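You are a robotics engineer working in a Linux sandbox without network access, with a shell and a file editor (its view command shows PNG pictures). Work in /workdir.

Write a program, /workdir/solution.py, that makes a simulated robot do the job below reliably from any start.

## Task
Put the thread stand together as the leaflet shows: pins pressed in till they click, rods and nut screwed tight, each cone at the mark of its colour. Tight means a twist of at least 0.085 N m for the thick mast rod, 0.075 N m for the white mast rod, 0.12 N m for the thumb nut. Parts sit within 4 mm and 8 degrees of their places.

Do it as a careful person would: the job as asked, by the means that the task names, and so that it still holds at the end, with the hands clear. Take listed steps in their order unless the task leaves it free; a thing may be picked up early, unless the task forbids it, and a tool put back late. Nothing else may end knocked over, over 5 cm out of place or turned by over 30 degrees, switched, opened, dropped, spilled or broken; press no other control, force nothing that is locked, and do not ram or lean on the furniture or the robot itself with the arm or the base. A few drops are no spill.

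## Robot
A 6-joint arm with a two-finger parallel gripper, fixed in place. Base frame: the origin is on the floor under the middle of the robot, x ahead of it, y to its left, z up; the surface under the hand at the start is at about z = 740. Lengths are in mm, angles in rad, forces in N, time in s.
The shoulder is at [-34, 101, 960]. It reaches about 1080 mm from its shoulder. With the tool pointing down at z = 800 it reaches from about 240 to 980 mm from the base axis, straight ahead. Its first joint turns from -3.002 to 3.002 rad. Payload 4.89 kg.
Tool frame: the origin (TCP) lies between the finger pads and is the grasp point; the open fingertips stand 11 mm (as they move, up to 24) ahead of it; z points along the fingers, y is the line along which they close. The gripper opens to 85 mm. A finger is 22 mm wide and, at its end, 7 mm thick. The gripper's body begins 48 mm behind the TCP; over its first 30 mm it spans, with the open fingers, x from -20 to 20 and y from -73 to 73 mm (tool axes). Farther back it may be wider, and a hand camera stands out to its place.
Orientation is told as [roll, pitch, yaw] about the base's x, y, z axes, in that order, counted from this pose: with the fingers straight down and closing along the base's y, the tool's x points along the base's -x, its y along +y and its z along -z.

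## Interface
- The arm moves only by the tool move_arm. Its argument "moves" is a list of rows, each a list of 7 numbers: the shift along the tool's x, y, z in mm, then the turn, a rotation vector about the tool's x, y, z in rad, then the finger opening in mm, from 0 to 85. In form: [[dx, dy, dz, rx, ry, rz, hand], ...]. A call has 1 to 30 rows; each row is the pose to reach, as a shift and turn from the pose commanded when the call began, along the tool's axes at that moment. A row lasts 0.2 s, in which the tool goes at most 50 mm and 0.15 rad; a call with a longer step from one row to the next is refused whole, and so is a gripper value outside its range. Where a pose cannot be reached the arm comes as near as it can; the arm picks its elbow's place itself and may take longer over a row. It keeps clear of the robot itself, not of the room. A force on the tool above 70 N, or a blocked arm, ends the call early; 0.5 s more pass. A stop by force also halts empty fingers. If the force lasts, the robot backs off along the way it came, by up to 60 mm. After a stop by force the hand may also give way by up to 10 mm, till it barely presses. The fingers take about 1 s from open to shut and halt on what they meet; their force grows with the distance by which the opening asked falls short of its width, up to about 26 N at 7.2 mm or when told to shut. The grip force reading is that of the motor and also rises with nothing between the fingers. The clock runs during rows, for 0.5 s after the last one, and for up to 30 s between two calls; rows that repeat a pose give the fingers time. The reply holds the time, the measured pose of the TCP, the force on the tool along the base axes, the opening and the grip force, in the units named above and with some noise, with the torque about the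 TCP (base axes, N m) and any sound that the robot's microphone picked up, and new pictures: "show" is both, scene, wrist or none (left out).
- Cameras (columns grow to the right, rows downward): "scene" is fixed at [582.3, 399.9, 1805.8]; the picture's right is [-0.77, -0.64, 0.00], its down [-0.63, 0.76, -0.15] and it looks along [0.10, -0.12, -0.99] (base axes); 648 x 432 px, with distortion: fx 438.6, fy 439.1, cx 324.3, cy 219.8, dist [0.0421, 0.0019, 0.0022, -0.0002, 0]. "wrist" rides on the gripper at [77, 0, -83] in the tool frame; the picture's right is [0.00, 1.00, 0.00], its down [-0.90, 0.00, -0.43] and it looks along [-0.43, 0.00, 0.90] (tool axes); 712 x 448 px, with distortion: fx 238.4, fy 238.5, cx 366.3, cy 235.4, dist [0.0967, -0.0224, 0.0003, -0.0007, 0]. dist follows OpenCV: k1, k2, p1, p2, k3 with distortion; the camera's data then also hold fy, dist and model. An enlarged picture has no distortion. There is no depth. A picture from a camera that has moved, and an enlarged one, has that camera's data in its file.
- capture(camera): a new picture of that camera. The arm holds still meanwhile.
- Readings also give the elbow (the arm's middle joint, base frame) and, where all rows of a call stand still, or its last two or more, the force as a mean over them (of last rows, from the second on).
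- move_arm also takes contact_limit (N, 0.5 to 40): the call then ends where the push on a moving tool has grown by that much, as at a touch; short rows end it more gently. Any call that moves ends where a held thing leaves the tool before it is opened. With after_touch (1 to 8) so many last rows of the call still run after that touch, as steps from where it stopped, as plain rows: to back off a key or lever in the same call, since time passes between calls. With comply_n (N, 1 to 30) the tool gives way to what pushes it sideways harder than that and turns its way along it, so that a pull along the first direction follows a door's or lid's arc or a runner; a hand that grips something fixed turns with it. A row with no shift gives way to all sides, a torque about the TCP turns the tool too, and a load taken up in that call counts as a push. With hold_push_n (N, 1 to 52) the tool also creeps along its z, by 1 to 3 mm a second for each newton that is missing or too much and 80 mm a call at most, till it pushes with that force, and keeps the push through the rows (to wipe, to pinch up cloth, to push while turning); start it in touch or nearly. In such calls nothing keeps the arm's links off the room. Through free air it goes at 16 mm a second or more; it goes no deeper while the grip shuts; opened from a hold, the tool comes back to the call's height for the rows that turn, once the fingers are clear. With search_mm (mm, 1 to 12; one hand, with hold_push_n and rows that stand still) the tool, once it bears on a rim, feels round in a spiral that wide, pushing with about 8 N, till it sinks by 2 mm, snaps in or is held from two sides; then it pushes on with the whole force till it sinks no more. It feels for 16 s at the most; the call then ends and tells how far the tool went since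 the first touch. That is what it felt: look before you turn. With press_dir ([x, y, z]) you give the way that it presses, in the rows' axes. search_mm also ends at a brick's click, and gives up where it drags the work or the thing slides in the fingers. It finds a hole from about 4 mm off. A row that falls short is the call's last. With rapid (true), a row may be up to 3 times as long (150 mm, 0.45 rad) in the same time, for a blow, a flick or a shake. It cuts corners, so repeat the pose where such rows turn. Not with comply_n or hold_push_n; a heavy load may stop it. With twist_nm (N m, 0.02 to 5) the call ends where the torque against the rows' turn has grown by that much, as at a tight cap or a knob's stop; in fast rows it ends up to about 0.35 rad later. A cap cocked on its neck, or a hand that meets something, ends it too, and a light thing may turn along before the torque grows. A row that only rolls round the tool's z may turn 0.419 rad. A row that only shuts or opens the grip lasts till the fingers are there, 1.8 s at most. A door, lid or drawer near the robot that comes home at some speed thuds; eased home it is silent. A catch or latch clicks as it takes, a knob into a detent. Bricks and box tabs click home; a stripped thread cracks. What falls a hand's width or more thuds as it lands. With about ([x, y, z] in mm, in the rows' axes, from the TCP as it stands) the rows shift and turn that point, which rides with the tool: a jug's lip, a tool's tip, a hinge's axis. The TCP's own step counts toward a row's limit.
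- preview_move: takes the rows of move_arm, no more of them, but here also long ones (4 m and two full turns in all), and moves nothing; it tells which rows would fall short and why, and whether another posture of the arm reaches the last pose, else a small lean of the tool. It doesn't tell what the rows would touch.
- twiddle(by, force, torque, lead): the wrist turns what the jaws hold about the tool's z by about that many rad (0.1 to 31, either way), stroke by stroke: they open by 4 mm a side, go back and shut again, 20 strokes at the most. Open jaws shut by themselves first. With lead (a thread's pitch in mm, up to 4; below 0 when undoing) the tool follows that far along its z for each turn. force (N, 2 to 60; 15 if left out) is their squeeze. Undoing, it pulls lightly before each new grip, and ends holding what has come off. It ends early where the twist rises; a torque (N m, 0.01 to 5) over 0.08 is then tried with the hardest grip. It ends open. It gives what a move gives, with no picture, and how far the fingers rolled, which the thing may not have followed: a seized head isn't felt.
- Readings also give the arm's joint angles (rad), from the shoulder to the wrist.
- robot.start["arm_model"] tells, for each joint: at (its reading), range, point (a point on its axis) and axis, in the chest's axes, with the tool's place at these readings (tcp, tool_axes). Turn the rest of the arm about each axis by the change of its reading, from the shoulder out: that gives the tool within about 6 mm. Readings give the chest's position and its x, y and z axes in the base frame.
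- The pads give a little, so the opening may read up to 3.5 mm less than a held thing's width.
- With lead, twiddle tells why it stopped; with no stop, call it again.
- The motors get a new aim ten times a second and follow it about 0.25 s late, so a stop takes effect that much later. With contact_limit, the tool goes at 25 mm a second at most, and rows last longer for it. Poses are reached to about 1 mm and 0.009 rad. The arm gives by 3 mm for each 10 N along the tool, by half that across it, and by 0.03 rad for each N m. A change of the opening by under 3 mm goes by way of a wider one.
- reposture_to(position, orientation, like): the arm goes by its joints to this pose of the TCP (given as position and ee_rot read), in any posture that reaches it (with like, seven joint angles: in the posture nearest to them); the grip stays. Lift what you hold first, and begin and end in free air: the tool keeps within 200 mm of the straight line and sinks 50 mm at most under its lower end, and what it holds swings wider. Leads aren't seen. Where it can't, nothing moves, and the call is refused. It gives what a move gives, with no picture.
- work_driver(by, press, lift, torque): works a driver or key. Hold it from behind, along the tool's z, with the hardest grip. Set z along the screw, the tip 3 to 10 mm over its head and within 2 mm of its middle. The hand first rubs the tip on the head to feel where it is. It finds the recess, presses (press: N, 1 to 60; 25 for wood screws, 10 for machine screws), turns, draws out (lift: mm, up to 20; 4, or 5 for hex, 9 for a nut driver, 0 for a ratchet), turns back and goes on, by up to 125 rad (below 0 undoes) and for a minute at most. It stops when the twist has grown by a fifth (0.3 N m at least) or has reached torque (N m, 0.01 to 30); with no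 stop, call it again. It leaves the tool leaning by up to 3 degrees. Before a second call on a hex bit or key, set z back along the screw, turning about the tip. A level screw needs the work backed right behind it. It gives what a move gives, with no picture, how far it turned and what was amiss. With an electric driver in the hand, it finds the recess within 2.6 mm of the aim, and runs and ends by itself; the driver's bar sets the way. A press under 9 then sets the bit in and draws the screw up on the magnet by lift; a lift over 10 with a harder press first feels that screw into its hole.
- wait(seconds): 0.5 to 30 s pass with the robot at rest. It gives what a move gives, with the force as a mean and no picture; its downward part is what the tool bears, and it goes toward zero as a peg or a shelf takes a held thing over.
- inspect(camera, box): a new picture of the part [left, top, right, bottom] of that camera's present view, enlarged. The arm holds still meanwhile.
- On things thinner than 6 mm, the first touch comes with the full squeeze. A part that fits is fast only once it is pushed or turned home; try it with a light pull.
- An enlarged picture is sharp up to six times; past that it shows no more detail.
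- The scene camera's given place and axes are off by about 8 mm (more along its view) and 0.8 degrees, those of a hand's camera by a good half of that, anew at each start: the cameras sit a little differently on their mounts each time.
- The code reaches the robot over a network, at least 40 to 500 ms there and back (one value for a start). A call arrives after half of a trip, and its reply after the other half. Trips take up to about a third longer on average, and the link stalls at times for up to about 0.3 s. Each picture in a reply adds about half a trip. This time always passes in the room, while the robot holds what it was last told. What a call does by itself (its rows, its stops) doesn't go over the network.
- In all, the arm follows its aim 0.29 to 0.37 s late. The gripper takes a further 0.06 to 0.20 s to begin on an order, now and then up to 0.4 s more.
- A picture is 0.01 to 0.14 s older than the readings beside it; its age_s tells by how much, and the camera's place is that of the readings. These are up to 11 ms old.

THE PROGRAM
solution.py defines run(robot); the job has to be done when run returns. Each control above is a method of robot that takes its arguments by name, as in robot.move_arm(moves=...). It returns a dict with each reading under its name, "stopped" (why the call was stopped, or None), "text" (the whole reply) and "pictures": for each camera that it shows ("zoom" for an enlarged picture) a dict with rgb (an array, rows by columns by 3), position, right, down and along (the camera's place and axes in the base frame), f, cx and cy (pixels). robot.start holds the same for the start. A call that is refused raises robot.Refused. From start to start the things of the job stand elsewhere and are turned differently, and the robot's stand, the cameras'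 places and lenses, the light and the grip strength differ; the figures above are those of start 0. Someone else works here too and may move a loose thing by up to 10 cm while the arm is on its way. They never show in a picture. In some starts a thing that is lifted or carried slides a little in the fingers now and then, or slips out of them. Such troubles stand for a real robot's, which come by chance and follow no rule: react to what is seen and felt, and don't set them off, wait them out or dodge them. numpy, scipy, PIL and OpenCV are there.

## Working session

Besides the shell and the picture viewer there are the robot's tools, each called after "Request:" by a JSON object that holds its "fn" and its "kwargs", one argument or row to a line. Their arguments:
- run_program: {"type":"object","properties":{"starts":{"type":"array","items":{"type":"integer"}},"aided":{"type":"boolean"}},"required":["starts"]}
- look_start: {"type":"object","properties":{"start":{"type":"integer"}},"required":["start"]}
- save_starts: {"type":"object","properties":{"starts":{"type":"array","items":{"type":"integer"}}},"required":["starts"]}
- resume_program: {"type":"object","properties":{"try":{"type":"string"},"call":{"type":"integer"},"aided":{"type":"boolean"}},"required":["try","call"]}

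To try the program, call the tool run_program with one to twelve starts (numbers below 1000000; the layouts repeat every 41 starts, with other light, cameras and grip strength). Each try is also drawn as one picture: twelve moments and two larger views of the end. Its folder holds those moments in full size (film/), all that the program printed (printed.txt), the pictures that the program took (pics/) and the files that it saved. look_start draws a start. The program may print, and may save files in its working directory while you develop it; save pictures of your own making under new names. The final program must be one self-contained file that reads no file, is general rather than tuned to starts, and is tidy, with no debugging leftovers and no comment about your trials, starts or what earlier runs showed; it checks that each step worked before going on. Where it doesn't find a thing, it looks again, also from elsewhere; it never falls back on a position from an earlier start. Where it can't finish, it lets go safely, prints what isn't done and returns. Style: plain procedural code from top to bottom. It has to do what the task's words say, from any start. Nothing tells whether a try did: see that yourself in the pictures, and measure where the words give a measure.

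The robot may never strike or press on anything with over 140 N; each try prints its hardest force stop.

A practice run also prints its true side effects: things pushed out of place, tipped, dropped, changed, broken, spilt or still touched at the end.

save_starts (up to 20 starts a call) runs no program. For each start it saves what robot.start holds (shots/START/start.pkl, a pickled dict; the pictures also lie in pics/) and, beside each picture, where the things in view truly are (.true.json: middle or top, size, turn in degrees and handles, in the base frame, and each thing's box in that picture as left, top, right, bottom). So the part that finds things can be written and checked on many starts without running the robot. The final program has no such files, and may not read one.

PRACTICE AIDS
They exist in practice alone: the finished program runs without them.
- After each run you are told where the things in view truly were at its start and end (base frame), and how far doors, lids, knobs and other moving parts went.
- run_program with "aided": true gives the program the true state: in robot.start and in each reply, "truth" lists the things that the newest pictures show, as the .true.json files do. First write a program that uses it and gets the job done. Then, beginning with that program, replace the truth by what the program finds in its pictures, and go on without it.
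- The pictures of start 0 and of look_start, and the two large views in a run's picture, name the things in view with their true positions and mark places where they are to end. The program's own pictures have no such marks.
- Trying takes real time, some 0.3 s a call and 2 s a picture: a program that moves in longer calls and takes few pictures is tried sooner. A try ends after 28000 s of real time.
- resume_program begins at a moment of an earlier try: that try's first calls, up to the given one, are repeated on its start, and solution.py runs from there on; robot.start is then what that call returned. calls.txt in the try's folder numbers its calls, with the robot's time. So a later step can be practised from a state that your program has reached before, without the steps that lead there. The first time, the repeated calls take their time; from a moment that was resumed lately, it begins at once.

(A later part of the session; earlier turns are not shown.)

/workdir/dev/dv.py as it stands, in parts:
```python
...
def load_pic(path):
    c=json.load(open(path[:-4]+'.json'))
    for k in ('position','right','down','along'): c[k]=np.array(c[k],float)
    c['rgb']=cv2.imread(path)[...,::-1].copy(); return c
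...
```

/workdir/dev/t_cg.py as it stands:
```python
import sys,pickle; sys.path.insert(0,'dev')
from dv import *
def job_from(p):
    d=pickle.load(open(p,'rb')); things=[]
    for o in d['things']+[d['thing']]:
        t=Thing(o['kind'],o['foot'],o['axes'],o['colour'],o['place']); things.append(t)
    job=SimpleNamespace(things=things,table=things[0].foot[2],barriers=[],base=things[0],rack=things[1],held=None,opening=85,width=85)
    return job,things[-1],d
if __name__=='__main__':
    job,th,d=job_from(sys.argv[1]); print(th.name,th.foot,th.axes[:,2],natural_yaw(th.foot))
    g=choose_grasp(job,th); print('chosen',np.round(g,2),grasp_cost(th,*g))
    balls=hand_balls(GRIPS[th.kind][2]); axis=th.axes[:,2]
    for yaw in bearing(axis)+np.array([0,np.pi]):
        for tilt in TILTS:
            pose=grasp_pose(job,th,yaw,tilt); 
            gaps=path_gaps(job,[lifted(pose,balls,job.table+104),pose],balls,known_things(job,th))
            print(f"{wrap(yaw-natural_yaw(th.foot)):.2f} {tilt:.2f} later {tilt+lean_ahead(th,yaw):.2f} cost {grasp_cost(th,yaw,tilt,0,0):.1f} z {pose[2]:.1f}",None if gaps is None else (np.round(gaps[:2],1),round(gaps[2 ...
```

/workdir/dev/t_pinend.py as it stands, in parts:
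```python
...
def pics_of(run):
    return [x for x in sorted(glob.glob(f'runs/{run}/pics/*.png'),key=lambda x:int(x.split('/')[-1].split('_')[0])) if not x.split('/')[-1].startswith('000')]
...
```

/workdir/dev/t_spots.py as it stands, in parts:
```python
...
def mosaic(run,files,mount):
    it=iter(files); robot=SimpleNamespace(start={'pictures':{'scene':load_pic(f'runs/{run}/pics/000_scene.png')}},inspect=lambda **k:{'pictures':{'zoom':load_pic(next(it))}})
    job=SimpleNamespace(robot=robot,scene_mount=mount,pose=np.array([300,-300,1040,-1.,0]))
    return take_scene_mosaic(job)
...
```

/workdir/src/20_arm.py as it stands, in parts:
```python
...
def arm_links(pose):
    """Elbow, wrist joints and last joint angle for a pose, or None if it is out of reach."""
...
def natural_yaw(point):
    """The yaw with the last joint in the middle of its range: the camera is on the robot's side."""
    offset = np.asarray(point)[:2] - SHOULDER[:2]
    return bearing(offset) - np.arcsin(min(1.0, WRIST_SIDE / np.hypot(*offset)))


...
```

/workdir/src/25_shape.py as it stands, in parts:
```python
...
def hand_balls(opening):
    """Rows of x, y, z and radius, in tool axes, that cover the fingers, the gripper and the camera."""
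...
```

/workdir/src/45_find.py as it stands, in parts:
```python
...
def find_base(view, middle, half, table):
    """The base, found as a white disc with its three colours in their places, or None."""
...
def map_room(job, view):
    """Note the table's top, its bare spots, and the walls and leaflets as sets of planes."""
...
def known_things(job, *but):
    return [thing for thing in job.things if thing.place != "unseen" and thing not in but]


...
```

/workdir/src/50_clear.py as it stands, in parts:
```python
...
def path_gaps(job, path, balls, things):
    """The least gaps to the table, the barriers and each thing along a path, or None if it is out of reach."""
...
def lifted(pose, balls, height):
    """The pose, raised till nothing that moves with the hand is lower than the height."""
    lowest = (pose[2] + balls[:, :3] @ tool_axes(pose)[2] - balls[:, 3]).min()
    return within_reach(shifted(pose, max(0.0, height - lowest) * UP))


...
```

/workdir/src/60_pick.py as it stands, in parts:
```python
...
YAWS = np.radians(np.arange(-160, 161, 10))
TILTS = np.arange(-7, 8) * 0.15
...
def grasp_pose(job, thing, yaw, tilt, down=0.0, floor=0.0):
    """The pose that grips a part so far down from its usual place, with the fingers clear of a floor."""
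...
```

```bash
cd /workdir && cat src/55_look.py src/57_lost.py
```

```text
# ---------------------------------------------------------------- looking

def corners_of(thing, spare=8.0):
    radius = thing.shape.bulk[:, 2].max() + spare
    return [thing.foot + thing.axes @ [x, y, z] for x in (-radius, radius) for y in (-radius, radius)
            for z in (0, thing.shape.height)]


def confirm(job, view, things, freedoms, pivot=None, least=SURE_MATCH):
    """Correct the things' pose by the picture, if it clearly shows them about there."""
    trials = [copy(thing) for thing in things]
    if fit_things(view, trials, freedoms, known_things(job, *things), pivot) < least:
        return False
    for thing, trial in zip(things, trials):
        thing.foot, thing.axes = trial.foot, trial.axes
    return True


def loose_freedoms(thing, reach):
    return level_freedoms(reach, 0.15 if thing.kind == "ring" or abs(thing.axes[2, 2]) < 0.9 else 0.0)


def in_plain_view(job, view, thing):
    line = np.array([[*point_on(thing, share * thing.shape.height), 0, 0, 1] for share in (0.35, 0.7, 1.0)])
    return len(visible_part(line, view, known_things(job, thing))) == 3


def shows_close_up(job, thing):
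    """Whether an enlarged picture shows a loose part about where it is thought to be; corrects its place."""
    view = take_hand_picture(job, corners_of(thing))
    return all(confirm(job, view, [thing], loose_freedoms(thing, reach)) for reach in (9, 2))


def refresh(job):
    """Check the loose parts near the hand in a new picture, and search it for those that are missing."""
    view = take_hand_picture(job)
    for thing in job.things:
        if (thing.place == "loose" and thing.kind != "rack" and np.hypot(*(thing.foot - job.tcp)[:2]) < 170
                and in_plain_view(job, view, thing) and not confirm(job, view, [thing], loose_freedoms(thing, 10))
                and not shows_close_up(job, thing)):
            thing.place = "unseen"
    for seen in likely_parts(job, view, job.tcp, 240):
        if in_plain_view(job, view, seen) and shows_close_up(job, seen):
            note_sighting(job, seen)


def pinpoint(job, thing):
    if thing.place == "unseen" or not shows_close_up(job, thing):
        thing.place = "unseen"
        raise Trouble(f"the {thing.name} is not where it was seen")


def stand_things(job):
    return [thing for thing in job.things if thing.place in ("seated", "done")]


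def locate_stand(job):
    """Measure where the base stands, with all that is on it."""
    stand = stand_things(job)
    if confirm(job, take_hand_picture(job, corners_of(job.base, 0), 0), stand, level_freedoms(6, 0.04)):
        return
    seen = find_base(take_hand_picture(job), job.base.foot, 220, job.table)
    if seen is None:
        raise Trouble("the base does not show in the picture")
    turn, pivot = seen.axes @ job.base.axes.T, job.base.foot
    for thing in stand:
        thing.foot, thing.axes = turn @ (thing.foot - pivot) + [*seen.foot[:2], job.table], turn @ thing.axes
    raise Trouble("the base has been moved")


def fit_held(view, thing, slide):
    """The held part as it fits the picture after about such a slide, and how well; changes count against it."""
    tcp, axes, _ = view.hand
    along, across = thing.axes[:, 2], axes[:, 1]
    ahead = np.cross(along, across)
    height = (tcp + PAD_LEAD * axes[:, 2] - thing.foot) @ along
    pivot, trial = point_on(thing, height), copy(thing)
    trial.foot = thing.foot - (slide or 0) * along
    if slide is None:
        shift, lean, further = shift_by(3.5 * ahead), turn_by(0.07 * across), [shift_by(0.5 * across)]
    else:
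        shift, lean = shift_by(3 * along), turn_by(0.2 * across)
        further = [shift_by(0.5 * across), shift_by(0.3 * ahead)]
    passes = [[shift, lean, *further], [shift_by(across), shift, lean]]
    if thing.kind == "ring":
        passes.append([turn_by(0.3 * along), shift_by(ahead), shift_by(0.5 * across)])
    for freedoms in passes:
        quality = fit_things(view, [trial], freedoms, (), pivot, spacing=1.0, sides=False)
    moved = np.abs((point_on(trial, height) - pivot) @ np.column_stack([along, ahead]))
    change = moved @ [0.003, 0.02] + 0.6 * abs(trial.axes[:, 2] @ ahead) + 0.05 * (slide is not None)
    return quality - change, trial


def measure_grip(job, slides=range(-15, 30, 5)):
    """Correct where the held part sits in the fingers. Returns whether the picture shows it."""
    view = take_hand_picture(job, corners_of(job.held))
    quality, seen = max((fit_held(view, job.held, slide) for slide in (None, *slides)), key=lambda fit: fit[0])
    if quality > 0.3:
        job.held.foot, job.held.axes = seen.foot, seen.axes
        note_grip(job)
    return quality > 0.3


def view_from_above(job):
    swing_to(job, job.parking)
    return take_scene_mosaic(job)


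def calibrate_hand_camera(job):
    """Look at the base from several sides; that gives the camera's place on the hand, and the base's."""
    views = []
    for ahead, aside, height, yaw, tilt in ((0, 0, 190, 0, 0), (20, 0, 140, -1.9, 0), (-70, -30, 140, 0, 0.35),
                                            (0, 40, 140, 1.9, 0), (70, 0, 150, 0, -0.35), (25, 0, 70, 1.5, 0),
                                            (25, 0, 70, -1.5, 0)):
        yaw += natural_yaw(job.base.foot)
        travel(job, within_reach(hand_pose(job.base.foot + turned(yaw) @ [ahead, aside, height], yaw, tilt)))
        if not views:
            whole = take_hand_picture(job)
            whole.wood = job.hand_wood = wood_colour(whole.rgb)
            seen = find_base(whole, job.base.foot, 220, job.table)
            if seen is None:
                raise Trouble("the hand camera does not show the base")
            job.base.foot, job.base.axes = seen.foot, seen.axes
        views.append(take_hand_picture(job, corners_of(job.base, 0), 0))
    mount, miss = solve_mount(views, job.base)
    if miss > 0.5:
        raise Trouble("the hand camera's views of the base do not agree")
    job.mount, job.table = mount, job.base.foot[2]


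def get_bearings(job):
    """Find the base, the walls and the parts, and line both cameras up with the arm."""
    view = job.first_view = view_from_above(job)
    seen = find_base(view, unproject(view, view.middle, job.table)[0], SCENE_REACH, job.table)
    if seen is None:
        raise Trouble("the scene camera does not show the base")
    job.base.foot, job.base.axes, job.base.place = seen.foot.copy(), seen.axes, "done"
    map_room(job, view)
    swing_to(job, seen.foot)
    calibrate_hand_camera(job)
    error = job.base.foot - seen.foot
    job.scene_mount[:3] += error @ view.axes
    view.centre = view.centre + error
    map_room(job, view)
    spot_rack(job, view)
    spot_from_above(job, view)


# ---------------------------------------------------------------- searching for a lost part

def lying_lean(kind):
    return np.pi / 2 + {"cone": 0.075, "holder": 0.145}.get(kind, 0.0)


def postures(kind):
    """The axes with which a part may come to rest."""
    yaws = np.arange(48) * np.pi / 24
    if kind == "ring":
        leans = [np.eye(3), *(leaning(yaw, lean) for yaw in yaws[::6] for lean in (0.22, 0.45))]
        return [axes @ turned(yaw) for axes in leans for yaw in yaws[:16:2]]
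    upended = [leaning(0, np.pi)] if kind in ("cone", "holder", "nut") else []
    return [np.eye(3), *upended, *(leaning(yaw, lying_lean(kind)) for yaw in yaws)]


def set_on(thing, point):
    """Shift a thing till its middle is over the point and its lowest point as high."""
    thing.foot = thing.foot + point - [*middle_of(thing)[:2], height_span(thing)[0]]
    return thing


def is_free_for(thing, middles, others):
    """Which places for a thing's middle no other thing takes; a pin or a stud may pass through a part."""
    return np.all([gaps_to(other, middles, other.shape.slices) > (3 if other.kind == thing.kind else -4.5)
                   for other in others], axis=0)


def joint_scores(views, thing, others, motions, blur):
    """How well a thing would fit all the pictures after each motion; what is hidden counts as a poor fit."""
    scores, middle = 0.0, middle_of(thing)
    for view in views:
        outline = visible_part(outline_of(thing, view), view, [thing])
        shown = visible_part(outline, view, others) if others else outline
        if len(shown) > 5:
            pixels = max(0.8, 0.5 * np.round(blur * view.focal[0] / np.linalg.norm(middle - view.centre) / 0.5))
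            scores += edge_scores(view, shown, middle, motions, pixels) * min(1, 0.3 + len(shown) / len(outline))
    return scores / len(views) + np.zeros(len(motions))


def settle(views, thing, others):
    """Move a thing freely till it fits all the pictures. Returns the share of its edges then found."""
    dice = np.random.default_rng(0)
    arms = np.array([1, 1, 1, *[max(thing.shape.height / 2, thing.shape.bulk[:, 2].max())] * 3])
    for size in np.geomspace(4.0, 0.25, 14):
        motions = dice.normal(size=(500, 6)) * np.linspace(0, 1.2, 500)[:, None] * size / arms
        scores = joint_scores(views, thing, others, motions, 0.4 * size)
        displace(thing, middle_of(thing), motions[np.argsort(scores)[-4:]].mean(axis=0))
    return np.mean([fit_things(view, [copy(thing)], level_freedoms(1.0) + lean_freedoms(0.01), others) for view in views])


def best_posture(views, thing, others, places):
    """The part as it best fits the pictures, resting in any way near one of the places, and how well."""
    shifts = level_grid((0, 0, 0), 27, 1.5).reshape(-1, 3)
    guesses = []
    for place in places:
        for axes in postures(thing.kind):
            guess = set_on(Thing(thing.kind, place, axes, thing.colour), place)
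            scores = joint_scores(views, guess, (), np.hstack([shifts, 0 * shifts]), 1.2)
            scores *= is_free_for(guess, middle_of(guess) + shifts, others)
            guess.foot = guess.foot + shifts[np.argmax(scores)]
            guesses.append((scores.max(), guess))
    guesses = [guess for _, guess in sorted(guesses, key=lambda pair: -pair[0])]
    unlike = [guess for rank, guess in enumerate(guesses[:60]) if not any(
        np.linalg.norm(middle_of(guess) - middle_of(better)) < 6 and np.trace(guess.axes.T @ better.axes) > 2.9
        for better in guesses[:rank])]
    fits = [(settle(views, guess, others) * is_free_for(guess, middle_of(guess), others), guess) for guess in unlike[:8]]
    return max(fits, key=lambda fit: fit[0])


def views_from_round_about(job, points, height):
    """Enlarged pictures of the points from three sides, with the hand at least so high."""
    point, views = np.array([*np.mean(points, axis=0)[:2], height]), []
    for side in sorted((-2.1, 0.0, 2.1), reverse=bool(job.pose[3] > natural_yaw(point))):
        yaw = natural_yaw(point) + side
        options = [(0.1 * np.linalg.norm(shift), [within_reach(hand_pose(point + turned(yaw) @ shift - 30 * heading(yaw), yaw))])
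                   for shift in product((0, -45, 45, 90), (0, -50, 50, -100, 100), (0, 60))]
        path = roomiest(job, options, moving_balls(job), known_things(job))
        if path is not None:
            travel(job, path[0])
            views.append(take_hand_picture(job, points, 0))
    return views


def is_credible(job, views, thing):
    """Whether a part that fits the pictures' edges is also above the table and shows its colour."""
    tint = thing.colour or {"holder": "black", "nut": "black"}.get(thing.kind)
    surface = hull_of(thing, thing.shape.slices)
    return height_span(thing)[0] > job.table - 5 and (
        tint is None or max(likeness(view, (surface + middle_of(thing)) / 2, tint).mean() for view in views) > 0.45)


def examine(job, thing, spot, slope):
    """Look for a part along a line that rises from a spot on the table. Returns whether it is there."""
    others, places = known_things(job), {0: spot}
    for other in others:
        for piece in other.shape.slices:
            rise = point_on(other, piece[1])[2] - spot[2]
            if rise > 8 and gaps_to(other, spot + rise * slope, [piece]) < 35:
                places[round(rise / 8)] = spot + rise * slope
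    size = max(thing.shape.height, 2 * thing.shape.bulk[:, 2].max())
    points = [place + (30 + size / 2) * heading(angle) + rise * UP
              for place in places.values() for angle in np.arange(8) * np.pi / 4 for rise in (0, size / 3)]
    views = views_from_round_about(job, points, max(job.table + 150, 8 * max(places) + job.table + size + 40))
    if len(views) < 2:
        return False
    quality, seen = best_posture(views, thing, others, places.values())
    if quality < 0.5 or not is_credible(job, views, seen):
        return False
    views = views_from_round_about(job, corners_of(seen), max(job.table + 130, height_span(seen)[1] + 45))
    if len(views) < 2 or settle(views, seen, others) < 0.58:
        return False
    thing.foot, thing.axes, thing.place = seen.foot, seen.axes, "loose"
    return True


def new_spots(job, view):
    """Where the scene shows edges that were not there at first and that no known thing explains.
    The spots are on the table, those with the strongest edges first."""
    now, first = (np.sqrt(edge_map(each, 1.0)[..., ::2].sum(axis=-1)) for each in (view, job.first_view))
    known = np.zeros(now.shape, np.uint8)
    for thing in known_things(job, job.base, job.rack):
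        cv2.fillConvexPoly(known, cv2.convexHull(np.int32(project(view, hull_of(thing, thing.shape.slices)))), 1)
        for pixel in np.int32(project(view, outline_of(thing, view)[:, :3])):
            cv2.circle(known, pixel.tolist(), 1, 1, -1)
    for part in rack_parts(job.rack):
        cv2.fillConvexPoly(known, cv2.convexHull(np.int32(project(view, hull_of(part, [[14, 15, 7, 7]])))), 1)
    fresh = np.clip(now - 2 - 1.5 * ndimage.maximum_filter(first, 5), 0, 6) * ~ndimage.maximum_filter(known > 0, 11)
    spots = []
    for rows, columns in ndimage.find_objects(ndimage.label(ndimage.maximum_filter(fresh > 0, 19))[0]):
        spot = unproject(view, [(columns.start + columns.stop) / 2, (rows.start + rows.stop) / 2], job.table)[0]
        if on_table(job, spot) and not behind_arm(view, view.arm_pose, spot[None])[0]:
            spots.append((fresh[rows, columns].sum(), spot))
    return [spot for strength, spot in sorted(spots, key=lambda pair: -pair[0]) if strength > 60]


def places_to_look(job, thing, seat):
    """Lines along which a lost part may be, each a spot on the table and a slope, the likeliest first."""
    last, seat = (np.array([*point[:2], job.table]) for point in (middle_of(thing), seat))
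    travel(job, drawn_in_pose(job, bearing(job.base.foot - SHOULDER)))
    view = view_from_above(job)
    swing_to(job, job.base.foot)
    lines = [(spot, (view.centre - spot) / (view.centre - spot)[2]) for spot in new_spots(job, view)]
    yield from [*lines[:2], (last, UP), (seat, UP), *lines[2:6]]
    yield from [(np.array([*seen.foot[:2], job.table]), UP)
                for seen in likely_parts(job, view, job.base.foot, TABLE_REACH) if seen.name == thing.name][:2]
    for spot in (last, *(job.base.foot + 260 * heading(angle) for angle in np.arange(6) * np.pi / 3)):
        pose = within_reach(hand_pose([*spot[:2], job.table + 260], natural_yaw(spot)))
        if on_table(job, spot) and roomiest(job, [(0, [pose])], moving_balls(job), known_things(job)):
            travel(job, pose)
            yield from [(np.array([*seen.foot[:2], job.table]), UP)
                        for seen in likely_parts(job, take_hand_picture(job), spot, 240) if seen.name == thing.name][:1]


def search(job, thing, seat):
    set_fingers(job, 85)
    if not any(examine(job, thing, *line) for line in places_to_look(job, thing, seat)):
        raise Trouble(f"the {thing.name} is nowhere to be seen")
```

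```bash
cd /workdir && cat src/60_pick.py src/90_main.py
```

```text
# ---------------------------------------------------------------- picking up and setting down

# Height of the point between the pads, the part's width there, and the opening to come down with.
GRIPS = {"pin": (51, 8, 26), "thick rod": (55, 18, 38), "white rod": (49, 16, 36), "holder": (16, 31, 52),
         "cone": (56, 43.5, 68), "ring": (14, 25.5, 35), "nut": (15, 26.5, 46)}
PAD_LEAD = 12.0
ARM_GIVE = np.array([0.15, 0.15, 0.3])
YAWS = np.radians(np.arange(-160, 161, 10))
TILTS = np.arange(-7, 8) * 0.15


def lean_ahead(thing, yaw):
    """How far a thing leans toward a heading."""
    return np.arctan2(thing.axes[:, 2] @ heading(yaw), thing.axes[2, 2])


def tips_below(width, tilt):
    """How far the fingers' lowest corners are below the point between the pads."""
    return (fingertip_lead(width) - PAD_LEAD) * np.cos(tilt) + 11 * abs(np.sin(tilt))


def grasp_pose(job, thing, yaw, tilt, down=0.0, floor=0.0):
    """The pose that grips a part so far down from its usual place, with the fingers clear of a floor."""
    height, width, _ = GRIPS[thing.kind]
    point = point_on(thing, max(height - down, 2 + tips_below(width, tilt + lean_ahead(thing, yaw))))
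    if thing.kind == "ring":
        point = point + 6.5 * np.sign(np.cos(3 * (yaw - bearing(thing.axes[:, 0])))) * heading(yaw)
    point[2] = max(point[2], max(job.table + floor, height_span(thing)[0]) + 1.2 + tips_below(width, tilt))
    return hand_pose(point - PAD_LEAD * tool_axes([0, 0, 0, yaw, tilt])[:, 2], yaw, tilt)


def grasp_cost(thing, yaw, tilt, down, floor):
    """It counts most how the hand has to tilt to stand the part up, or to lay down one that is upside down."""
    lean, askew = lean_ahead(thing, yaw), abs(thing.axes[:, 2] @ heading(yaw + np.pi / 2))
    later = tilt + (lean if abs(lean) < 2.4 else -np.copysign(np.pi / 2, tilt))
    spoke_in_view = thing.kind == "ring" and np.cos(3 * (yaw - bearing(thing.axes[:, 0]))) < 0
    failures = sum(np.hypot(wrap(yaw - tried[0]), tilt - tried[1]) < 0.35 for tried in thing.tried_grasps)
    return (12 * abs(later) + 8 * (later > 0.61) + 20 * (not -1.13 < later < 0.83) + 60 * max(askew - 0.05, 0)
            + 3 * spoke_in_view + 15 * failures + 0.8 * abs(wrap(yaw - natural_yaw(thing.foot))) + 0.3 * down
            + 0.1 * floor)


def choose_grasp(job, thing):
    """The arguments for the grasp of a part that is as upright and as clear as can be."""
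    balls, axis = hand_balls(GRIPS[thing.kind][2]), thing.axes[:, 2]
    yaws, ways = natural_yaw(thing.foot) + YAWS, [(0, 0)]
    if thing.kind == "ring":
        yaws = bearing(thing.axes[:, 0]) + np.arange(6) * np.pi / 3
    elif abs(axis[2]) < 0.95:
        yaws = bearing(axis) + np.add.outer([0, np.pi], [0, -0.2, 0.2]).ravel()
        ways = [(down, floor) for down in (0, 15, 30) for floor in (0, BASE_HEIGHT)
                if down < GRIPS[thing.kind][0] - 10 and job.table + floor + 3 < middle_of(thing)[2]]
    over = max(job.table + OVER_PARTS, height_span(thing)[1] + 16)
    options, grasps = [], {}
    for grasp in [(yaw, tilt, *way) for yaw in yaws for tilt in TILTS for way in ways]:
        pose = grasp_pose(job, thing, *grasp)
        if arm_links(pose) is not None:
            options.append((grasp_cost(thing, *grasp), [lifted(pose, balls, over), pose]))
            grasps[tuple(pose)] = grasp
    path = roomiest(job, options, balls, known_things(job, thing))
    if path is None:
        thing.place = "unseen"
        raise Trouble(f"there is no room to grip the {thing.name}")
    return grasps[tuple(path[1])]


def straddle(job, thing, pose):
    """Come down till the open fingers are round the part."""
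    over = lifted(pose, moving_balls(job), height_span(thing)[1] + 8)
    if move(job, over, pose, step=5.0, contact_limit=4) and job.tcp[2] > pose[2] + 3:
        raise Trouble(f"the fingers met something on their way to the {thing.name}")


def pick_up(job, thing):
    _, width, opening = GRIPS[thing.kind]
    set_fingers(job, opening)
    balls, grasp = moving_balls(job), choose_grasp(job, thing)
    for turn in range(4):
        look = lifted(grasp_pose(job, thing, grasp[0], max(grasp[1], -0.3)), balls,
                      max(job.table + OVER_PARTS, height_span(thing)[1] + 16))
        if turn and np.abs((look - job.pose) * [1, 1, 1, 30, 100]).max() < 12:
            break
        travel(job, look)
        refresh(job)
        pinpoint(job, thing)
        grasp = choose_grasp(job, thing)
    thing.tried_grasps.append(grasp)
    near = lifted(grasp_pose(job, thing, *grasp), balls, height_span(thing)[1] + 16)
    if grasp[1] < -0.31:
        travel(job, near)
    elif near[2] < job.pose[2] - 20:
        go_gently(job, near)
        pinpoint(job, thing)
    yaw = grasp[0] + (wrap(bearing(thing.axes[:, 0]) - grasp[0], np.pi / 3) if thing.kind == "ring" else 0)
    straddle(job, thing, grasp_pose(job, thing, yaw, *grasp[1:]))
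    set_fingers(job, 0)
    if abs(job.width - width) > (4 if thing.axes[2, 2] > 0.95 else width / 4 + 1):
        set_fingers(job, opening)
        rise_from(job, thing)
        thing.place = "unseen"
        raise Trouble(f"the fingers did not shut on the {thing.name}")
    job.held, job.grip_width, thing.place, thing.tried_grasps = thing, job.width, "held", []
    note_grip(job)
    go_gently(job, within_reach(shifted(job.pose, 25 * UP)))


def holding_pose(job, foot, yaw, lean=0.0):
    """The hand's pose that has the held part on this foot, upright or leaning toward the heading."""
    axis = job.grip_axes[:, 2]
    tilt = wrap(np.arctan2(-axis[0], -axis[2]) - lean)
    return np.array([*(foot - tool_axes([0, 0, 0, yaw, tilt]) @ job.grip_foot), yaw, tilt])


def give_way(job, directions=(1, 1, 1)):
    """Take the load off the held part by yielding to the force on it."""
    shift = mean_force(job) * ARM_GIVE * directions
    if np.linalg.norm(shift) > 0.3:
        go(job, shifted(job.pose, shift), step=1.0)


def rise_from(job, thing):
    go_gently(job, lifted(job.pose, moving_balls(job), height_span(thing)[1] + 20))


def let_go(job, place):
    """Open the fingers just clear of the part and rise till they are above it."""
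    thing, job.held = job.held, None
    thing.place = place
    set_fingers(job, job.grip_width + (9 if thing.kind == "ring" else 14))
    rise_from(job, thing)


def resting_pose(job, spot, yaw, lean):
    """The hand's pose that has the held part, with this lean, resting on a spot."""
    return holding_pose(job, set_on(Thing(job.held.kind, spot, leaning(yaw, lean)), spot).foot, yaw, lean)


def can_be_stood_up(job, thing, others):
    """Whether there is room for the slanting grip by which a lying part is stood up."""
    pose = grasp_pose(job, thing, bearing(thing.axes[:, 2]), TILTS[0])
    gaps = path_gaps(job, [shifted(pose, 100 * UP), pose], hand_balls(GRIPS[thing.kind][2]), others)
    return gaps is not None and gaps[1:].min() > ROOMY


def put_on_table(job):
    """Stand the held part on a bare spot, or else lay it there sideways on, so that it can be gripped anew."""
    thing, others, balls = job.held, known_things(job, job.held), moving_balls(job)
    spots = [spot for spot in job.bare_spots if 400 < np.hypot(*(spot - SHOULDER)[:2]) < 800
             and barrier_gaps(job.barriers, spot) > 110
             and all(gaps_to(other, spot + 5 * UP, other.shape.bulk) > 80 for other in others)]
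    spots = sorted(spots, key=lambda spot: np.linalg.norm(spot - thing.foot))[:200:8]
    for lean in (0.0, lying_lean(thing.kind), -lying_lean(thing.kind)):
        options = []
        for rank, spot, turn in [(rank, spot, turn) for rank, spot in enumerate(spots) for turn in YAWS[::3]]:
            pose = resting_pose(job, spot + 5 * UP, natural_yaw(spot) + turn, lean)
            laid = set_on(Thing(thing.kind, spot, leaning(pose[3], lean)), spot)
            if abs(pose[4]) < 1.15 and (not lean or can_be_stood_up(job, laid, others)):
                options.append((rank + abs(turn), [lifted(pose, balls, job.table + OVER_PARTS), pose]))
        path = roomiest(job, options, balls, others)
        if path is not None:
            break
    else:
        raise Trouble(f"there is no room to put the {thing.name} down")
    spot = path[1][:3] + tool_axes(path[1]) @ (job.grip_foot + job.grip_axes[:, 2] * thing.shape.height / 2)
    travel(job, path[0])
    measure_grip(job)
    go_gently(job, resting_pose(job, np.array([*spot[:2], job.table + 20]), job.pose[3], lean))
    move(job, shifted(job.pose, -40 * UP), step=1.5, contact_limit=2.5)
    give_way(job)
    set_on(thing, np.array([*middle_of(thing)[:2], job.table]))
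    let_go(job, "loose")


# ---------------------------------------------------------------- the job

def leaflet_steps():
    """The steps in their order. Each part goes on the part of an earlier step, or on the base."""
    def step(kind, after=None, colour=None, offset=np.zeros(3)):
        return SimpleNamespace(kind=kind, colour=colour, name=f"{colour} {kind}" if colour else kind,
                               after=after, offset=offset, support=None, part=None, fast=False)
    thick_rod = step("thick rod")
    pins = [step("pin", offset=SOCKET_RADIUS * heading(angle)) for angle in THIRDS]
    white_rod = step("white rod", thick_rod)
    return [thick_rod, *pins, *(step("holder", pin) for pin in pins),
            *(step("cone", pin, colour) for pin, colour in zip(pins, COLOURS)),
            white_rod, step("ring", white_rod), step("nut", white_rod)]


def start_job(robot, steps):
    job = SimpleNamespace(robot=robot, sounds="", opening=85.0, held=None, table=TABLE_HEIGHT, barriers=[],
                          mount=np.zeros(6), scene_mount=np.zeros(6), hand_wood=None)
    note_reply(job, robot.start)
    adopt_measured_pose(job)
    job.trust = 12
    job.hand_picture, job.hand_picture_tcp, job.hand_picture_axes = robot.start["pictures"]["wrist"], job.tcp, job.axes
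    job.things = [Thing(kind, job.tcp, colour=colour, place="unseen") for kind, colour in
                  [("base", None), ("rack", None), *((step.kind, step.colour) for step in steps)]]
    job.base, job.rack = job.things[:2]
    job.parking = parking_pose(job)
    return job


def persist(job, tries, action, *arguments):
    """Do an action, and begin it anew from what is then seen if it does not work out."""
    for remaining in reversed(range(tries)):
        try:
            return action(job, *arguments)
        except (Trouble, job.robot.Refused) as trouble:
            if not remaining:
                raise Trouble(trouble) from None
            print(f"Trying again: {trouble}.")


def check_stand(job, steps):
    """Make sure that the cones, the ring and the nut still sit in their places."""
    set_fingers(job, 85)
    travel(job, hand_pose(job.base.foot + 270 * UP, natural_yaw(job.base.foot)))
    locate_stand(job)
    for step in steps:
        if step.kind in ("cone", "ring", "nut"):
            check_seated(job, step)
            step.part.place = "done"


def withdraw(job):
    """Put down what the hand holds and take the hand clear of the work."""
    if job.held:
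        put_on_table(job)
    travel(job, drawn_in_pose(job, bearing(job.base.foot - SHOULDER)))


def run(robot):
    steps = leaflet_steps()
    job = start_job(robot, steps)
    try:
        persist(job, 3, get_bearings)
        for step in steps:
            step.support = step.after.part if step.after else job.base
            persist(job, 10, do_step, step)
        persist(job, 2, check_stand, steps)
        print("The thread stand is assembled.")
    except Trouble as trouble:
        undone = [step.name for step in steps if step.part is None or step.part.place != "done"]
        print(f"Stopped: {trouble}. Not done: {', '.join(undone) or 'the last check'}.")
    try:
        persist(job, 3, withdraw)
    except Trouble as trouble:
        print(f"The hand could not be taken clear: {trouble}.")
```

```bash
cd /workdir && cat src/70_fit.py
```

```text
# ---------------------------------------------------------------- fitting the parts

# Heights of a part's foot over the foot of its support: where they first meet, where it rests when
# lowered, and where it ends.
SEATS = {"thick rod": (28, 23, 16), "pin": (16, 13, 5), "holder": (70, 11, 11), "cone": (70, 11.5, 11.5),
         "white rod": (97, 92.5, 85), "ring": (96, 76, 76), "nut": (96, 94, 88)}
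# The least twist that counts as tight, and the twist aimed for.
TWISTS = {"thick rod": (0.085, 0.19), "white rod": (0.075, 0.18), "nut": (0.12, 0.19)}
TWIST_MARGIN = 0.035
# Where to feel for the hole, ahead of and beside the place seen.
NUDGES = 1.5 * np.array([(0, 0), (1, 0), (-1, 0), (0, 1), (0, -1), (2, 0), (-2, 0), (1, 1), (-1, -1),
                         (-1, 1), (1, -1), (3, 0), (-3, 0)])
HOVER = 50.0


def seat_point(step, height):
    return step.support.foot + step.support.axes @ [*step.offset[:2], height]


def spoke_error(job, ring):
    """How far the ring has to turn for its spokes to pass between the cones."""
    return wrap(bearing(job.base.axes[:, 0]) + np.pi / 3 - bearing(ring.axes[:, 0]), 2 * np.pi / 3)


def choose_seating(job, step):
    """The poses over the part's place and in it, or None where the hand has no room there."""
    rim, _, end = SEATS[step.kind]
    middle = natural_yaw(step.support.foot) + (1.2 if step.kind in TWISTS else 0.0)
    yaws = natural_yaw(step.support.foot) + YAWS
    if step.kind == "ring":
        yaws = middle + wrap(job.pose[3] + spoke_error(job, job.held) + THIRDS - middle)
    options = [(0.8 * abs(yaw - middle),
                [holding_pose(job, seat_point(step, height), yaw) for height in (rim + HOVER, end)]) for yaw in yaws]
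    return roomiest(job, options, hand_balls(job.grip_width + 14), known_things(job, job.held, job.base, step.support))


def locate_rim(job, step):
    """Where the held part's foot has to meet its support, as the hand camera sees it from here."""
    rim = SEATS[step.kind][0]
    if step.support is job.base:
        return seat_point(step, rim)
    support = copy(step.support)
    quality = fit_things(take_hand_picture(job, corners_of(support, 3)), [support],
                         level_freedoms(3.5)[:2] + lean_freedoms(0.015), known_things(job, step.support),
                         seat_point(step, rim), spacing=1.0)
    return point_on(support if quality > SURE_MATCH else step.support, rim)


def touch_down(job, point, yaw, reach):
    """Lower the held part's foot on a point, and at most so far past it. Returns how far past it is then."""
    over = holding_pose(job, point + 4 * UP, yaw)
    if job.pose[2] < over[2] + 10:
        go(job, np.array([*job.pose[:2], max(over[2], job.pose[2] + 3), *job.pose[3:]]), step=4.0)
        over[2] = job.pose[2]
        go(job, over, step=4.0)
    elif move(job, over, step=5.0, contact_limit=4):
        return point[2] - job.held.foot[2]
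    move(job, holding_pose(job, point - reach * UP, yaw), step=1.0, contact_limit=3)
    return point[2] - job.held.foot[2]


def slide_down(job, step):
    """Lower the held part along its support till it rests. Returns whether that is where it belongs."""
    rest = seat_point(step, SEATS[step.kind][1])[2]
    for _ in range(10):
        give_way(job, (1, 1, 0))
        start = job.tcp[2]
        if not move(job, shifted(job.pose, (rest - 1.5 - job.held.foot[2]) * UP), step=2.0, contact_limit=6):
            break
        if start - job.tcp[2] < 0.8 and job.held.foot[2] < rest + 4:
            break
    give_way(job)
    return job.held.foot[2] < rest + 8


def holds_against_pull(job):
    """Whether the held part stays where it is when it is pulled lightly."""
    give_way(job)
    level = job.tcp[2]
    for _ in range(14):
        go(job, shifted(job.pose, UP), step=1.0, settle=3)
        if job.tcp[2] > level + 2.5:
            return False
        if job.reply["mean force"][2] < -4.5:
            break
    give_way(job)
    return True


def press_held_pin(job, step):
    """Press the pin in by the grip on it. Returns whether it holds."""
    give_way(job, (1, 1, 0))
    job.sounds = ""
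    travel_left = job.held.foot[2] - seat_point(step, SEATS["pin"][2])[2]
    go(job, shifted(job.pose, -(travel_left + 5) * UP), step=0.8, settle=3)
    holds = holds_against_pull(job)
    step.fast = holds and "snap" in job.sounds
    return holds


def press_with_fingertips(job, step):
    """Press a pin that stands in its socket till it is home."""
    set_fingers(job, 0)
    home = seat_point(step, SEATS["pin"][2] + step.part.shape.height) + fingertip_lead(0) * UP
    options = [(abs(yaw), [hand_pose(home + height * UP, natural_yaw(home) + yaw) for height in (40, 0)]) for yaw in YAWS]
    path = roomiest(job, options, hand_balls(0), known_things(job, step.part))
    if path is None:
        raise Trouble("there is no room to press the pin")
    travel(job, path[0])
    move(job, shifted(path[1], -9 * UP), step=1.5, contact_limit=22)
    left = job.tcp[2] - home[2]
    go_gently(job, path[0])
    if abs(left) > 2:
        raise Trouble("the pin does not go home")


def start_thread(job, step):
    """Give the held part its first half turn on the stud. Returns whether the thread has caught."""
    others = [thing for thing in known_things(job, job.held, job.base, step.support) if thing.kind != "ring"]
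    for _ in range(4):
        give_way(job, (1, 1, 0))
        foot = job.pose[:3] + tool_axes(job.pose) @ job.grip_foot
        stroke = [holding_pose(job, foot - 0.3 * angle * UP, job.pose[3] - angle) for angle in (0.3, 0.6, 0.9)]
        gaps = path_gaps(job, [job.pose, *stroke], hand_balls(job.grip_width + 14), others)
        if gaps is None or gaps.min() < 2 * TIGHT:
            break
        go(job, *stroke, step=8.0)
    return holds_against_pull(job)


def gauge_grip(job, point, yaw):
    """Touch the held part down beside its hole; that tells how far it stands out of the fingers.
    Returns whether the picture agrees."""
    aside = max(6.0, 0.6 * job.held.shape.slices[0, 2]) * heading(yaw + np.pi / 2)
    shortfall = touch_down(job, point + aside, yaw, 14)
    job.grip_foot += shortfall * job.grip_axes[:, 2]
    go(job, shifted(job.pose, 4 * UP), step=2.0)
    go_gently(job, holding_pose(job, point + (12 if abs(shortfall) < 1 else HOVER) * UP, yaw))
    return abs(shortfall) < 1 or measure_grip(job, slides=())


def follow_chamfer(job, level):
    """Press the held part lightly on the hole's edge and yield to it, till its foot is below the level."""
    for _ in range(6):
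        if job.held.foot[2] < level:
            break
        go(job, shifted(job.pose, (mean_force(job) - 5 * UP) * 0.25), step=0.8)


def feel_into_place(job, step):
    """Lower the held part where its place was seen, then round about, till it goes in. Returns whether it did."""
    rim, rest, _ = SEATS[step.kind]
    point = locate_rim(job, step)
    yaw = job.pose[3] + (spoke_error(job, job.held) if step.kind == "ring" else 0.0)
    if step.kind != "cone" and not gauge_grip(job, point, yaw):
        return False
    finish = press_held_pin if step.kind == "pin" else start_thread if step.kind in TWISTS else slide_down
    inside = min(0.7 * (rim - rest), 8)
    for nudge in NUDGES:
        depth = touch_down(job, point + turned(yaw) @ [*nudge, 0], yaw, inside + 7)
        if depth < -2.5:
            job.grip_foot += max(depth, -20) * job.grip_axes[:, 2]
            return False
        if depth > 0.5:
            follow_chamfer(job, point[2] - inside)
        if job.held.foot[2] < point[2] - inside:
            return finish(job, step)
    return False


def seat_part(job, step):
    """Bring the held part to its place on the stand and leave it there."""
    thing = job.held
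    rim, rest, end = SEATS[step.kind]
    for _ in range(3):
        path = choose_seating(job, step)
        if path is None or abs(path[0][4]) > (0.25 if step.kind in TWISTS else 0.8):
            break
        travel(job, path[0])
        locate_stand(job)
        if measure_grip(job) and feel_into_place(job, step):
            thing.foot = seat_point(step, end if step.fast else rest)
            thing.axes = turned(bearing(thing.axes[:, 0]))
            return let_go(job, "seated")
        if move(job, shifted(job.pose, (seat_point(step, rim + HOVER) - thing.foot)[2] * UP), step=5.0,
                contact_limit=9) and thing.foot[2] < seat_point(step, rim)[2]:
            give_way(job)
            let_go(job, "unseen")
            raise Trouble(f"the {thing.name} sticks")
    put_on_table(job)
    raise Trouble(f"the {thing.name} has to be gripped anew")


def mean_twist(job, readings):
    twists = []
    for _ in range(readings):
        mean_force(job, 0.5)
        twists.append(job.reply["ft_torque"][2])
    return np.mean(twists)


def come_over(job, thing, yaw):
    """Put the open fingers round a part that is on the stand, centred on it."""
    height, _, opening = GRIPS[thing.kind]
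    set_fingers(job, opening)
    pose = hand_pose(point_on(thing, height + PAD_LEAD), yaw)
    travel(job, lifted(pose, moving_balls(job), height_span(thing)[1] + 16))
    confirm(job, take_hand_picture(job, corners_of(thing)), [thing], level_freedoms(4))
    straddle(job, thing, hand_pose(point_on(thing, height + PAD_LEAD), yaw))


def screw_tight(job, step):
    """Run the part down its thread, then turn on in small steps till the measured twist reaches
    its target or, where the pads slip before that, has been well over the least several times."""
    thing, (least, target) = step.part, TWISTS[step.kind]
    come_over(job, thing, natural_yaw(thing.foot) + 1.2)
    for _ in range(6):
        note_reply(job, job.robot.twiddle(by=25, force=25, torque=0.08, lead=1.0))
        adopt_measured_pose(job)
        job.opening = job.width
        if job.reply["stopped"]:
            break
    thing.foot = np.array([*thing.foot[:2], seat_point(step, SEATS[step.kind][2])[2]])
    set_fingers(job, GRIPS[thing.kind][2])
    pose = hand_pose(point_on(thing, GRIPS[thing.kind][0] + PAD_LEAD), natural_yaw(thing.foot) + 1.0)
    go(job, pose, step=8.0)
    slack = mean_twist(job, 8)
    set_fingers(job, 0)
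    twist, enough, start = 0.0, 0, job.pose[3]
    while twist < target and enough < 5 and start - job.pose[3] < 2.0:
        go(job, job.pose - [0, 0, 0, np.clip((target - twist) * 0.6, 0.03, 0.07), 0], step=8.0)
        twist = job.reply["ft_torque"][2] - slack
        if twist > least:
            twist = mean_twist(job, 6) - slack
        enough += twist > least + TWIST_MARGIN
    set_fingers(job, GRIPS[thing.kind][2])
    rise_from(job, thing)
    if twist < target and enough < 2:
        raise Trouble(f"the {thing.name} does not get tight")


def is_in_place(job, step):
    thing = step.part
    return (np.linalg.norm(thing.foot - seat_point(step, SEATS[step.kind][2])) < 3.5 and thing.axes[2, 2] > 0.995
            and (step.kind != "ring" or abs(spoke_error(job, thing)) < 0.1))


def check_seated(job, step):
    """Make sure, in a picture, that the part sits in its place."""
    thing = step.part
    thing.foot = seat_point(step, SEATS[step.kind][2])
    view = take_hand_picture(job, corners_of(thing))
    freedoms = lean_freedoms(0.1) if step.kind == "pin" else loose_freedoms(thing, 4)
    if not (confirm(job, view, [thing], freedoms) and is_in_place(job, step)):
        thing.place = "unseen"
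        raise Trouble(f"the {thing.name} does not show in its place")


def do_step(job, step):
    """Take a step on from wherever its part is now."""
    if step.part is None:
        choices = [thing for thing in job.things if thing.name == step.name and thing.place in ("loose", "unseen")]
        step.part = min(choices, key=lambda thing: (thing.place == "unseen", np.linalg.norm(thing.foot - SHOULDER)))
    if step.part.place == "unseen":
        search(job, step.part, seat_point(step, 0))
        if is_in_place(job, step):
            step.part.place = "done" if step.fast or step.kind not in (*TWISTS, "pin") else "seated"
    if step.part.place == "loose":
        step.fast = False
        pick_up(job, step.part)
    if step.part.place == "held":
        seat_part(job, step)
    if step.part.place == "seated":
        if not step.fast and step.kind == "pin":
            press_with_fingertips(job, step)
        elif not step.fast and step.kind in TWISTS:
            screw_tight(job, step)
        step.fast = True
        check_seated(job, step)
    step.part.place = "done"
```

```bash
cd /workdir && rm -f tmp/spots.pkl; ls runs/024_start13 | head -50; python3 summ.py 024 start13 -a | sed 's/the //g; s/NOTE //g; s/DROP.*{/{/' | cut -c1-200 | tail -40; cat dev/t_pinend.py | head -30
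```

```text
calls.txt
exam072.pkl
exam075.pkl
exam078.pkl
exam093.pkl
exam096.pkl
exam099.pkl
exam114.pkl
exam117.pkl
exam120.pkl
exam135.pkl
exam138.pkl
exam141.pkl
exam156.pkl
exam159.pkl
exam162.pkl
exam177.pkl
exam180.pkl
exam183.pkl
exam198.pkl
exam201.pkl
exam204.pkl
exam219.pkl
exam222.pkl
exam225.pkl
exam240.pkl
exam243.pkl
exam246.pkl
film
film.png
grip022.pkl
grip028.pkl
grip033.pkl
grip038.pkl
grip044.pkl
grip051.pkl
grip058.pkl
pics
printed.txt
solution.py
spots069.png
spots090.png
spots111.png
spots132.png
spots153.png
spots174.png
spots195.png
spots216.png
spots237.png
trace.txt
== 024_start13
   29 thick rod: 0.1 5.5
   164 pin: -0.1 1.9c
   206 pin: -0.2 1.8c
   247 pin: 0.1 2.9c
   281 holder: -0.1 15.4
   312 holder: -0.2 14.9
   342 holder: 0.1 14.3
   376 red cone: !377 there is no room to grip red cone
   377 red cone: search 4 spots no no found(lean0 true-est=[-0.6  0.8 -0.6] ttilt=0 ) !416 there is no room to grip red cone
   416 red cone: search 4 spots no no found(lean0 true-est=[-0.7  0.7 -0.4] ttilt=0 ) !454 there is no room to grip red cone
   454 red cone: search 4 spots no no found(lean0 true-est=[-0.8  0.8 -0.4] ttilt=0 ) !492 there is no room to grip red cone
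   492 red cone: search 5 spots no no found(lean0 true-est=[-0.6  0.7 -0.5] ttilt=0 ) !530 there is no room to grip red cone
   530 red cone: search 4 spots no no found(lean0 true-est=[-0.6  0.5 -0.5] ttilt=0 ) !568 there is no room to grip red cone
   568 red cone: search 4 spots no no found(lean0 true-est=[-0.7  0.6 -0.2] ttilt=0 ) !606 there is no room to grip red cone
   606 red cone: search 4 spots no no found(lean0 true-est=[-0.5  0.6 -0.5] ttilt=0 ) !644 there is no room to grip red cone
   644 red cone: search 4 spots no no found(lean0 true-est=[-0.9  0.6 -0.3] ttilt=0 ) !682 there is no room to grip red cone
   682 red cone: search 5 spots no no found(lean0 true-est=[-0.6  0.7 -0.4] ttilt=0 ) !720 there is no room to grip red cone
import sys,glob; sys.path.insert(0,'dev')
from dv import *
def load_exam(p):
    d=pickle.load(open(p,'rb')); mk=lambda o:Thing(o['kind'],o['foot'],o['axes'],o['colour'],o['place'])
    views=[make_view(g,d['mount'],d['whole'],h) for g,h in d['views']]
    for v in views: v.wood=d['wood']
    return d,views,mk(d['thing']),[mk(o) for o in d['things']]
def pics_of(run):
    return [x for x in sorted(glob.glob(f'runs/{run}/pics/*.png'),key=lambda x:int(x.split('/')[-1].split('_')[0])) if not x.split('/')[-1].startswith('000')]
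if __name__=='__main__':
  ims=[]
  for run,n in (('021_start9',60),('021_start7',59),('021_start7',126)):
    d,views,th,oth=load_exam(f'runs/{run}/exam{n:03d}.pkl'); f=pics_of(run)
    for k in (1,2,3):
        v=make_view(load_pic(f[n+k-1]),d['mount'],d['whole']); im=draw(v,[],scale=2)
        row=[]
        for h in (0,70):
            c=(project(v,point_on(th,h))+.5)*2; row.append(cv2.getRectSubPix(im,(200,200),(float(c[0]),float(c[1]))))
        ims.append(np.hstack(row))
  mont(ims,'tmp/a.png',3,1.0)
```

```bash
cd /workdir && cat > dev/t_far.py <<'EOF'
import sys; sys.path.insert(0,'dev')
from t_spots import *
from t_cg import job_from
def full_job(run,exam):
    job,th,d=job_from(f'runs/{run}/{exam}')
    f=pics_of(run); cz=load_pic(f'runs/{run}/pics/000_scene.png')['position']
    scene=[i for i,x in enumerate(f[:30]) if np.linalg.norm(np.array(json.load(open(x[:-4]+'.json'))['position'])-cz)<1]
    n=next(i for i in range(99) if i not in scene)
    first=mosaic(run,f[:n],np.zeros(6)); seen=find_base(first,job.base.foot,150,740); first.centre=first.centre+job.base.foot-seen.foot
    map_room(job,first); return job,th,first
if __name__=='__main__':
    job,th,first=full_job('024_start13','exam078.pkl')
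    print(th.foot,th.axes[:,2]); 
    for b in job.barriers: print(np.round(b,2))
    print(np.round(job.table_sides,2))
    balls=hand_balls(68)
    for tilt in TILTS[7:]:
        row=[]
        for y in YAWS[::2]:
            pose=grasp_pose(job,th,natural_yaw(th.foot)+y,tilt)
            if arm_links(pose) is None: row.append('   .    '); continue
            g=path_gaps(job,[lifted(pose,balls,job.table+104),pose],balls,known_things(job,th))
            row.append('  None  ' if g is None else f'{g[0]:.0f}/{g[1]:.0f}/{g[2:].min():.0f}'.center(8))
        print(f'{tilt:.2f}',' '.join(row))
    cv2.imwrite('tmp/a.png',first.rgb[...,::-1])
EOF
python3 dev/t_far.py
```

```text
[924.37 644.19 740.13] [0. 0. 1.]
[[ -0.16  -0.99   0.   855.09]]
[[   -0.8      0.13     0.59   327.97]
 [   -0.16    -0.99     0.     270.27]
 [    0.16     0.99    -0.    -708.34]
 [   -0.99     0.16    -0.     948.77]
 [    0.       0.       1.   -1009.89]]
[[   0.16    0.99   -0.   -833.09]
 [  -0.99    0.16   -0.    295.2 ]]
0.00    .        .        .        .        .        .        .        .        .        .        .        .        .        .        .        .        .    
0.15    .        .        .        .        .        .        .        .        .        .        .        .        .        .        .        .        .    
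0.30    .        .        .        .        .        .        .        .        .        .        .        .        .        .        .        .        .    
0.45    .        .        .        .        .        .        .        .        .        .        .        .        .        .        .        .        .    
0.60    .        .        .        .        .        .        .        .        .        .        .        .        .        .        .        .        .    
0.75    .        .        .        .        .        .        .        .        .        .        .        .        .        .        .        .        .    
0.90    .        .        .        .        .        .        .        .     34/32/-28 34/41/-23    .        .        .        .        .        .        .    
1.05    .        .        .        .        .        .        .        .     14/32/-52 14/41/-51    .        .        .        .        .        .        .    
```

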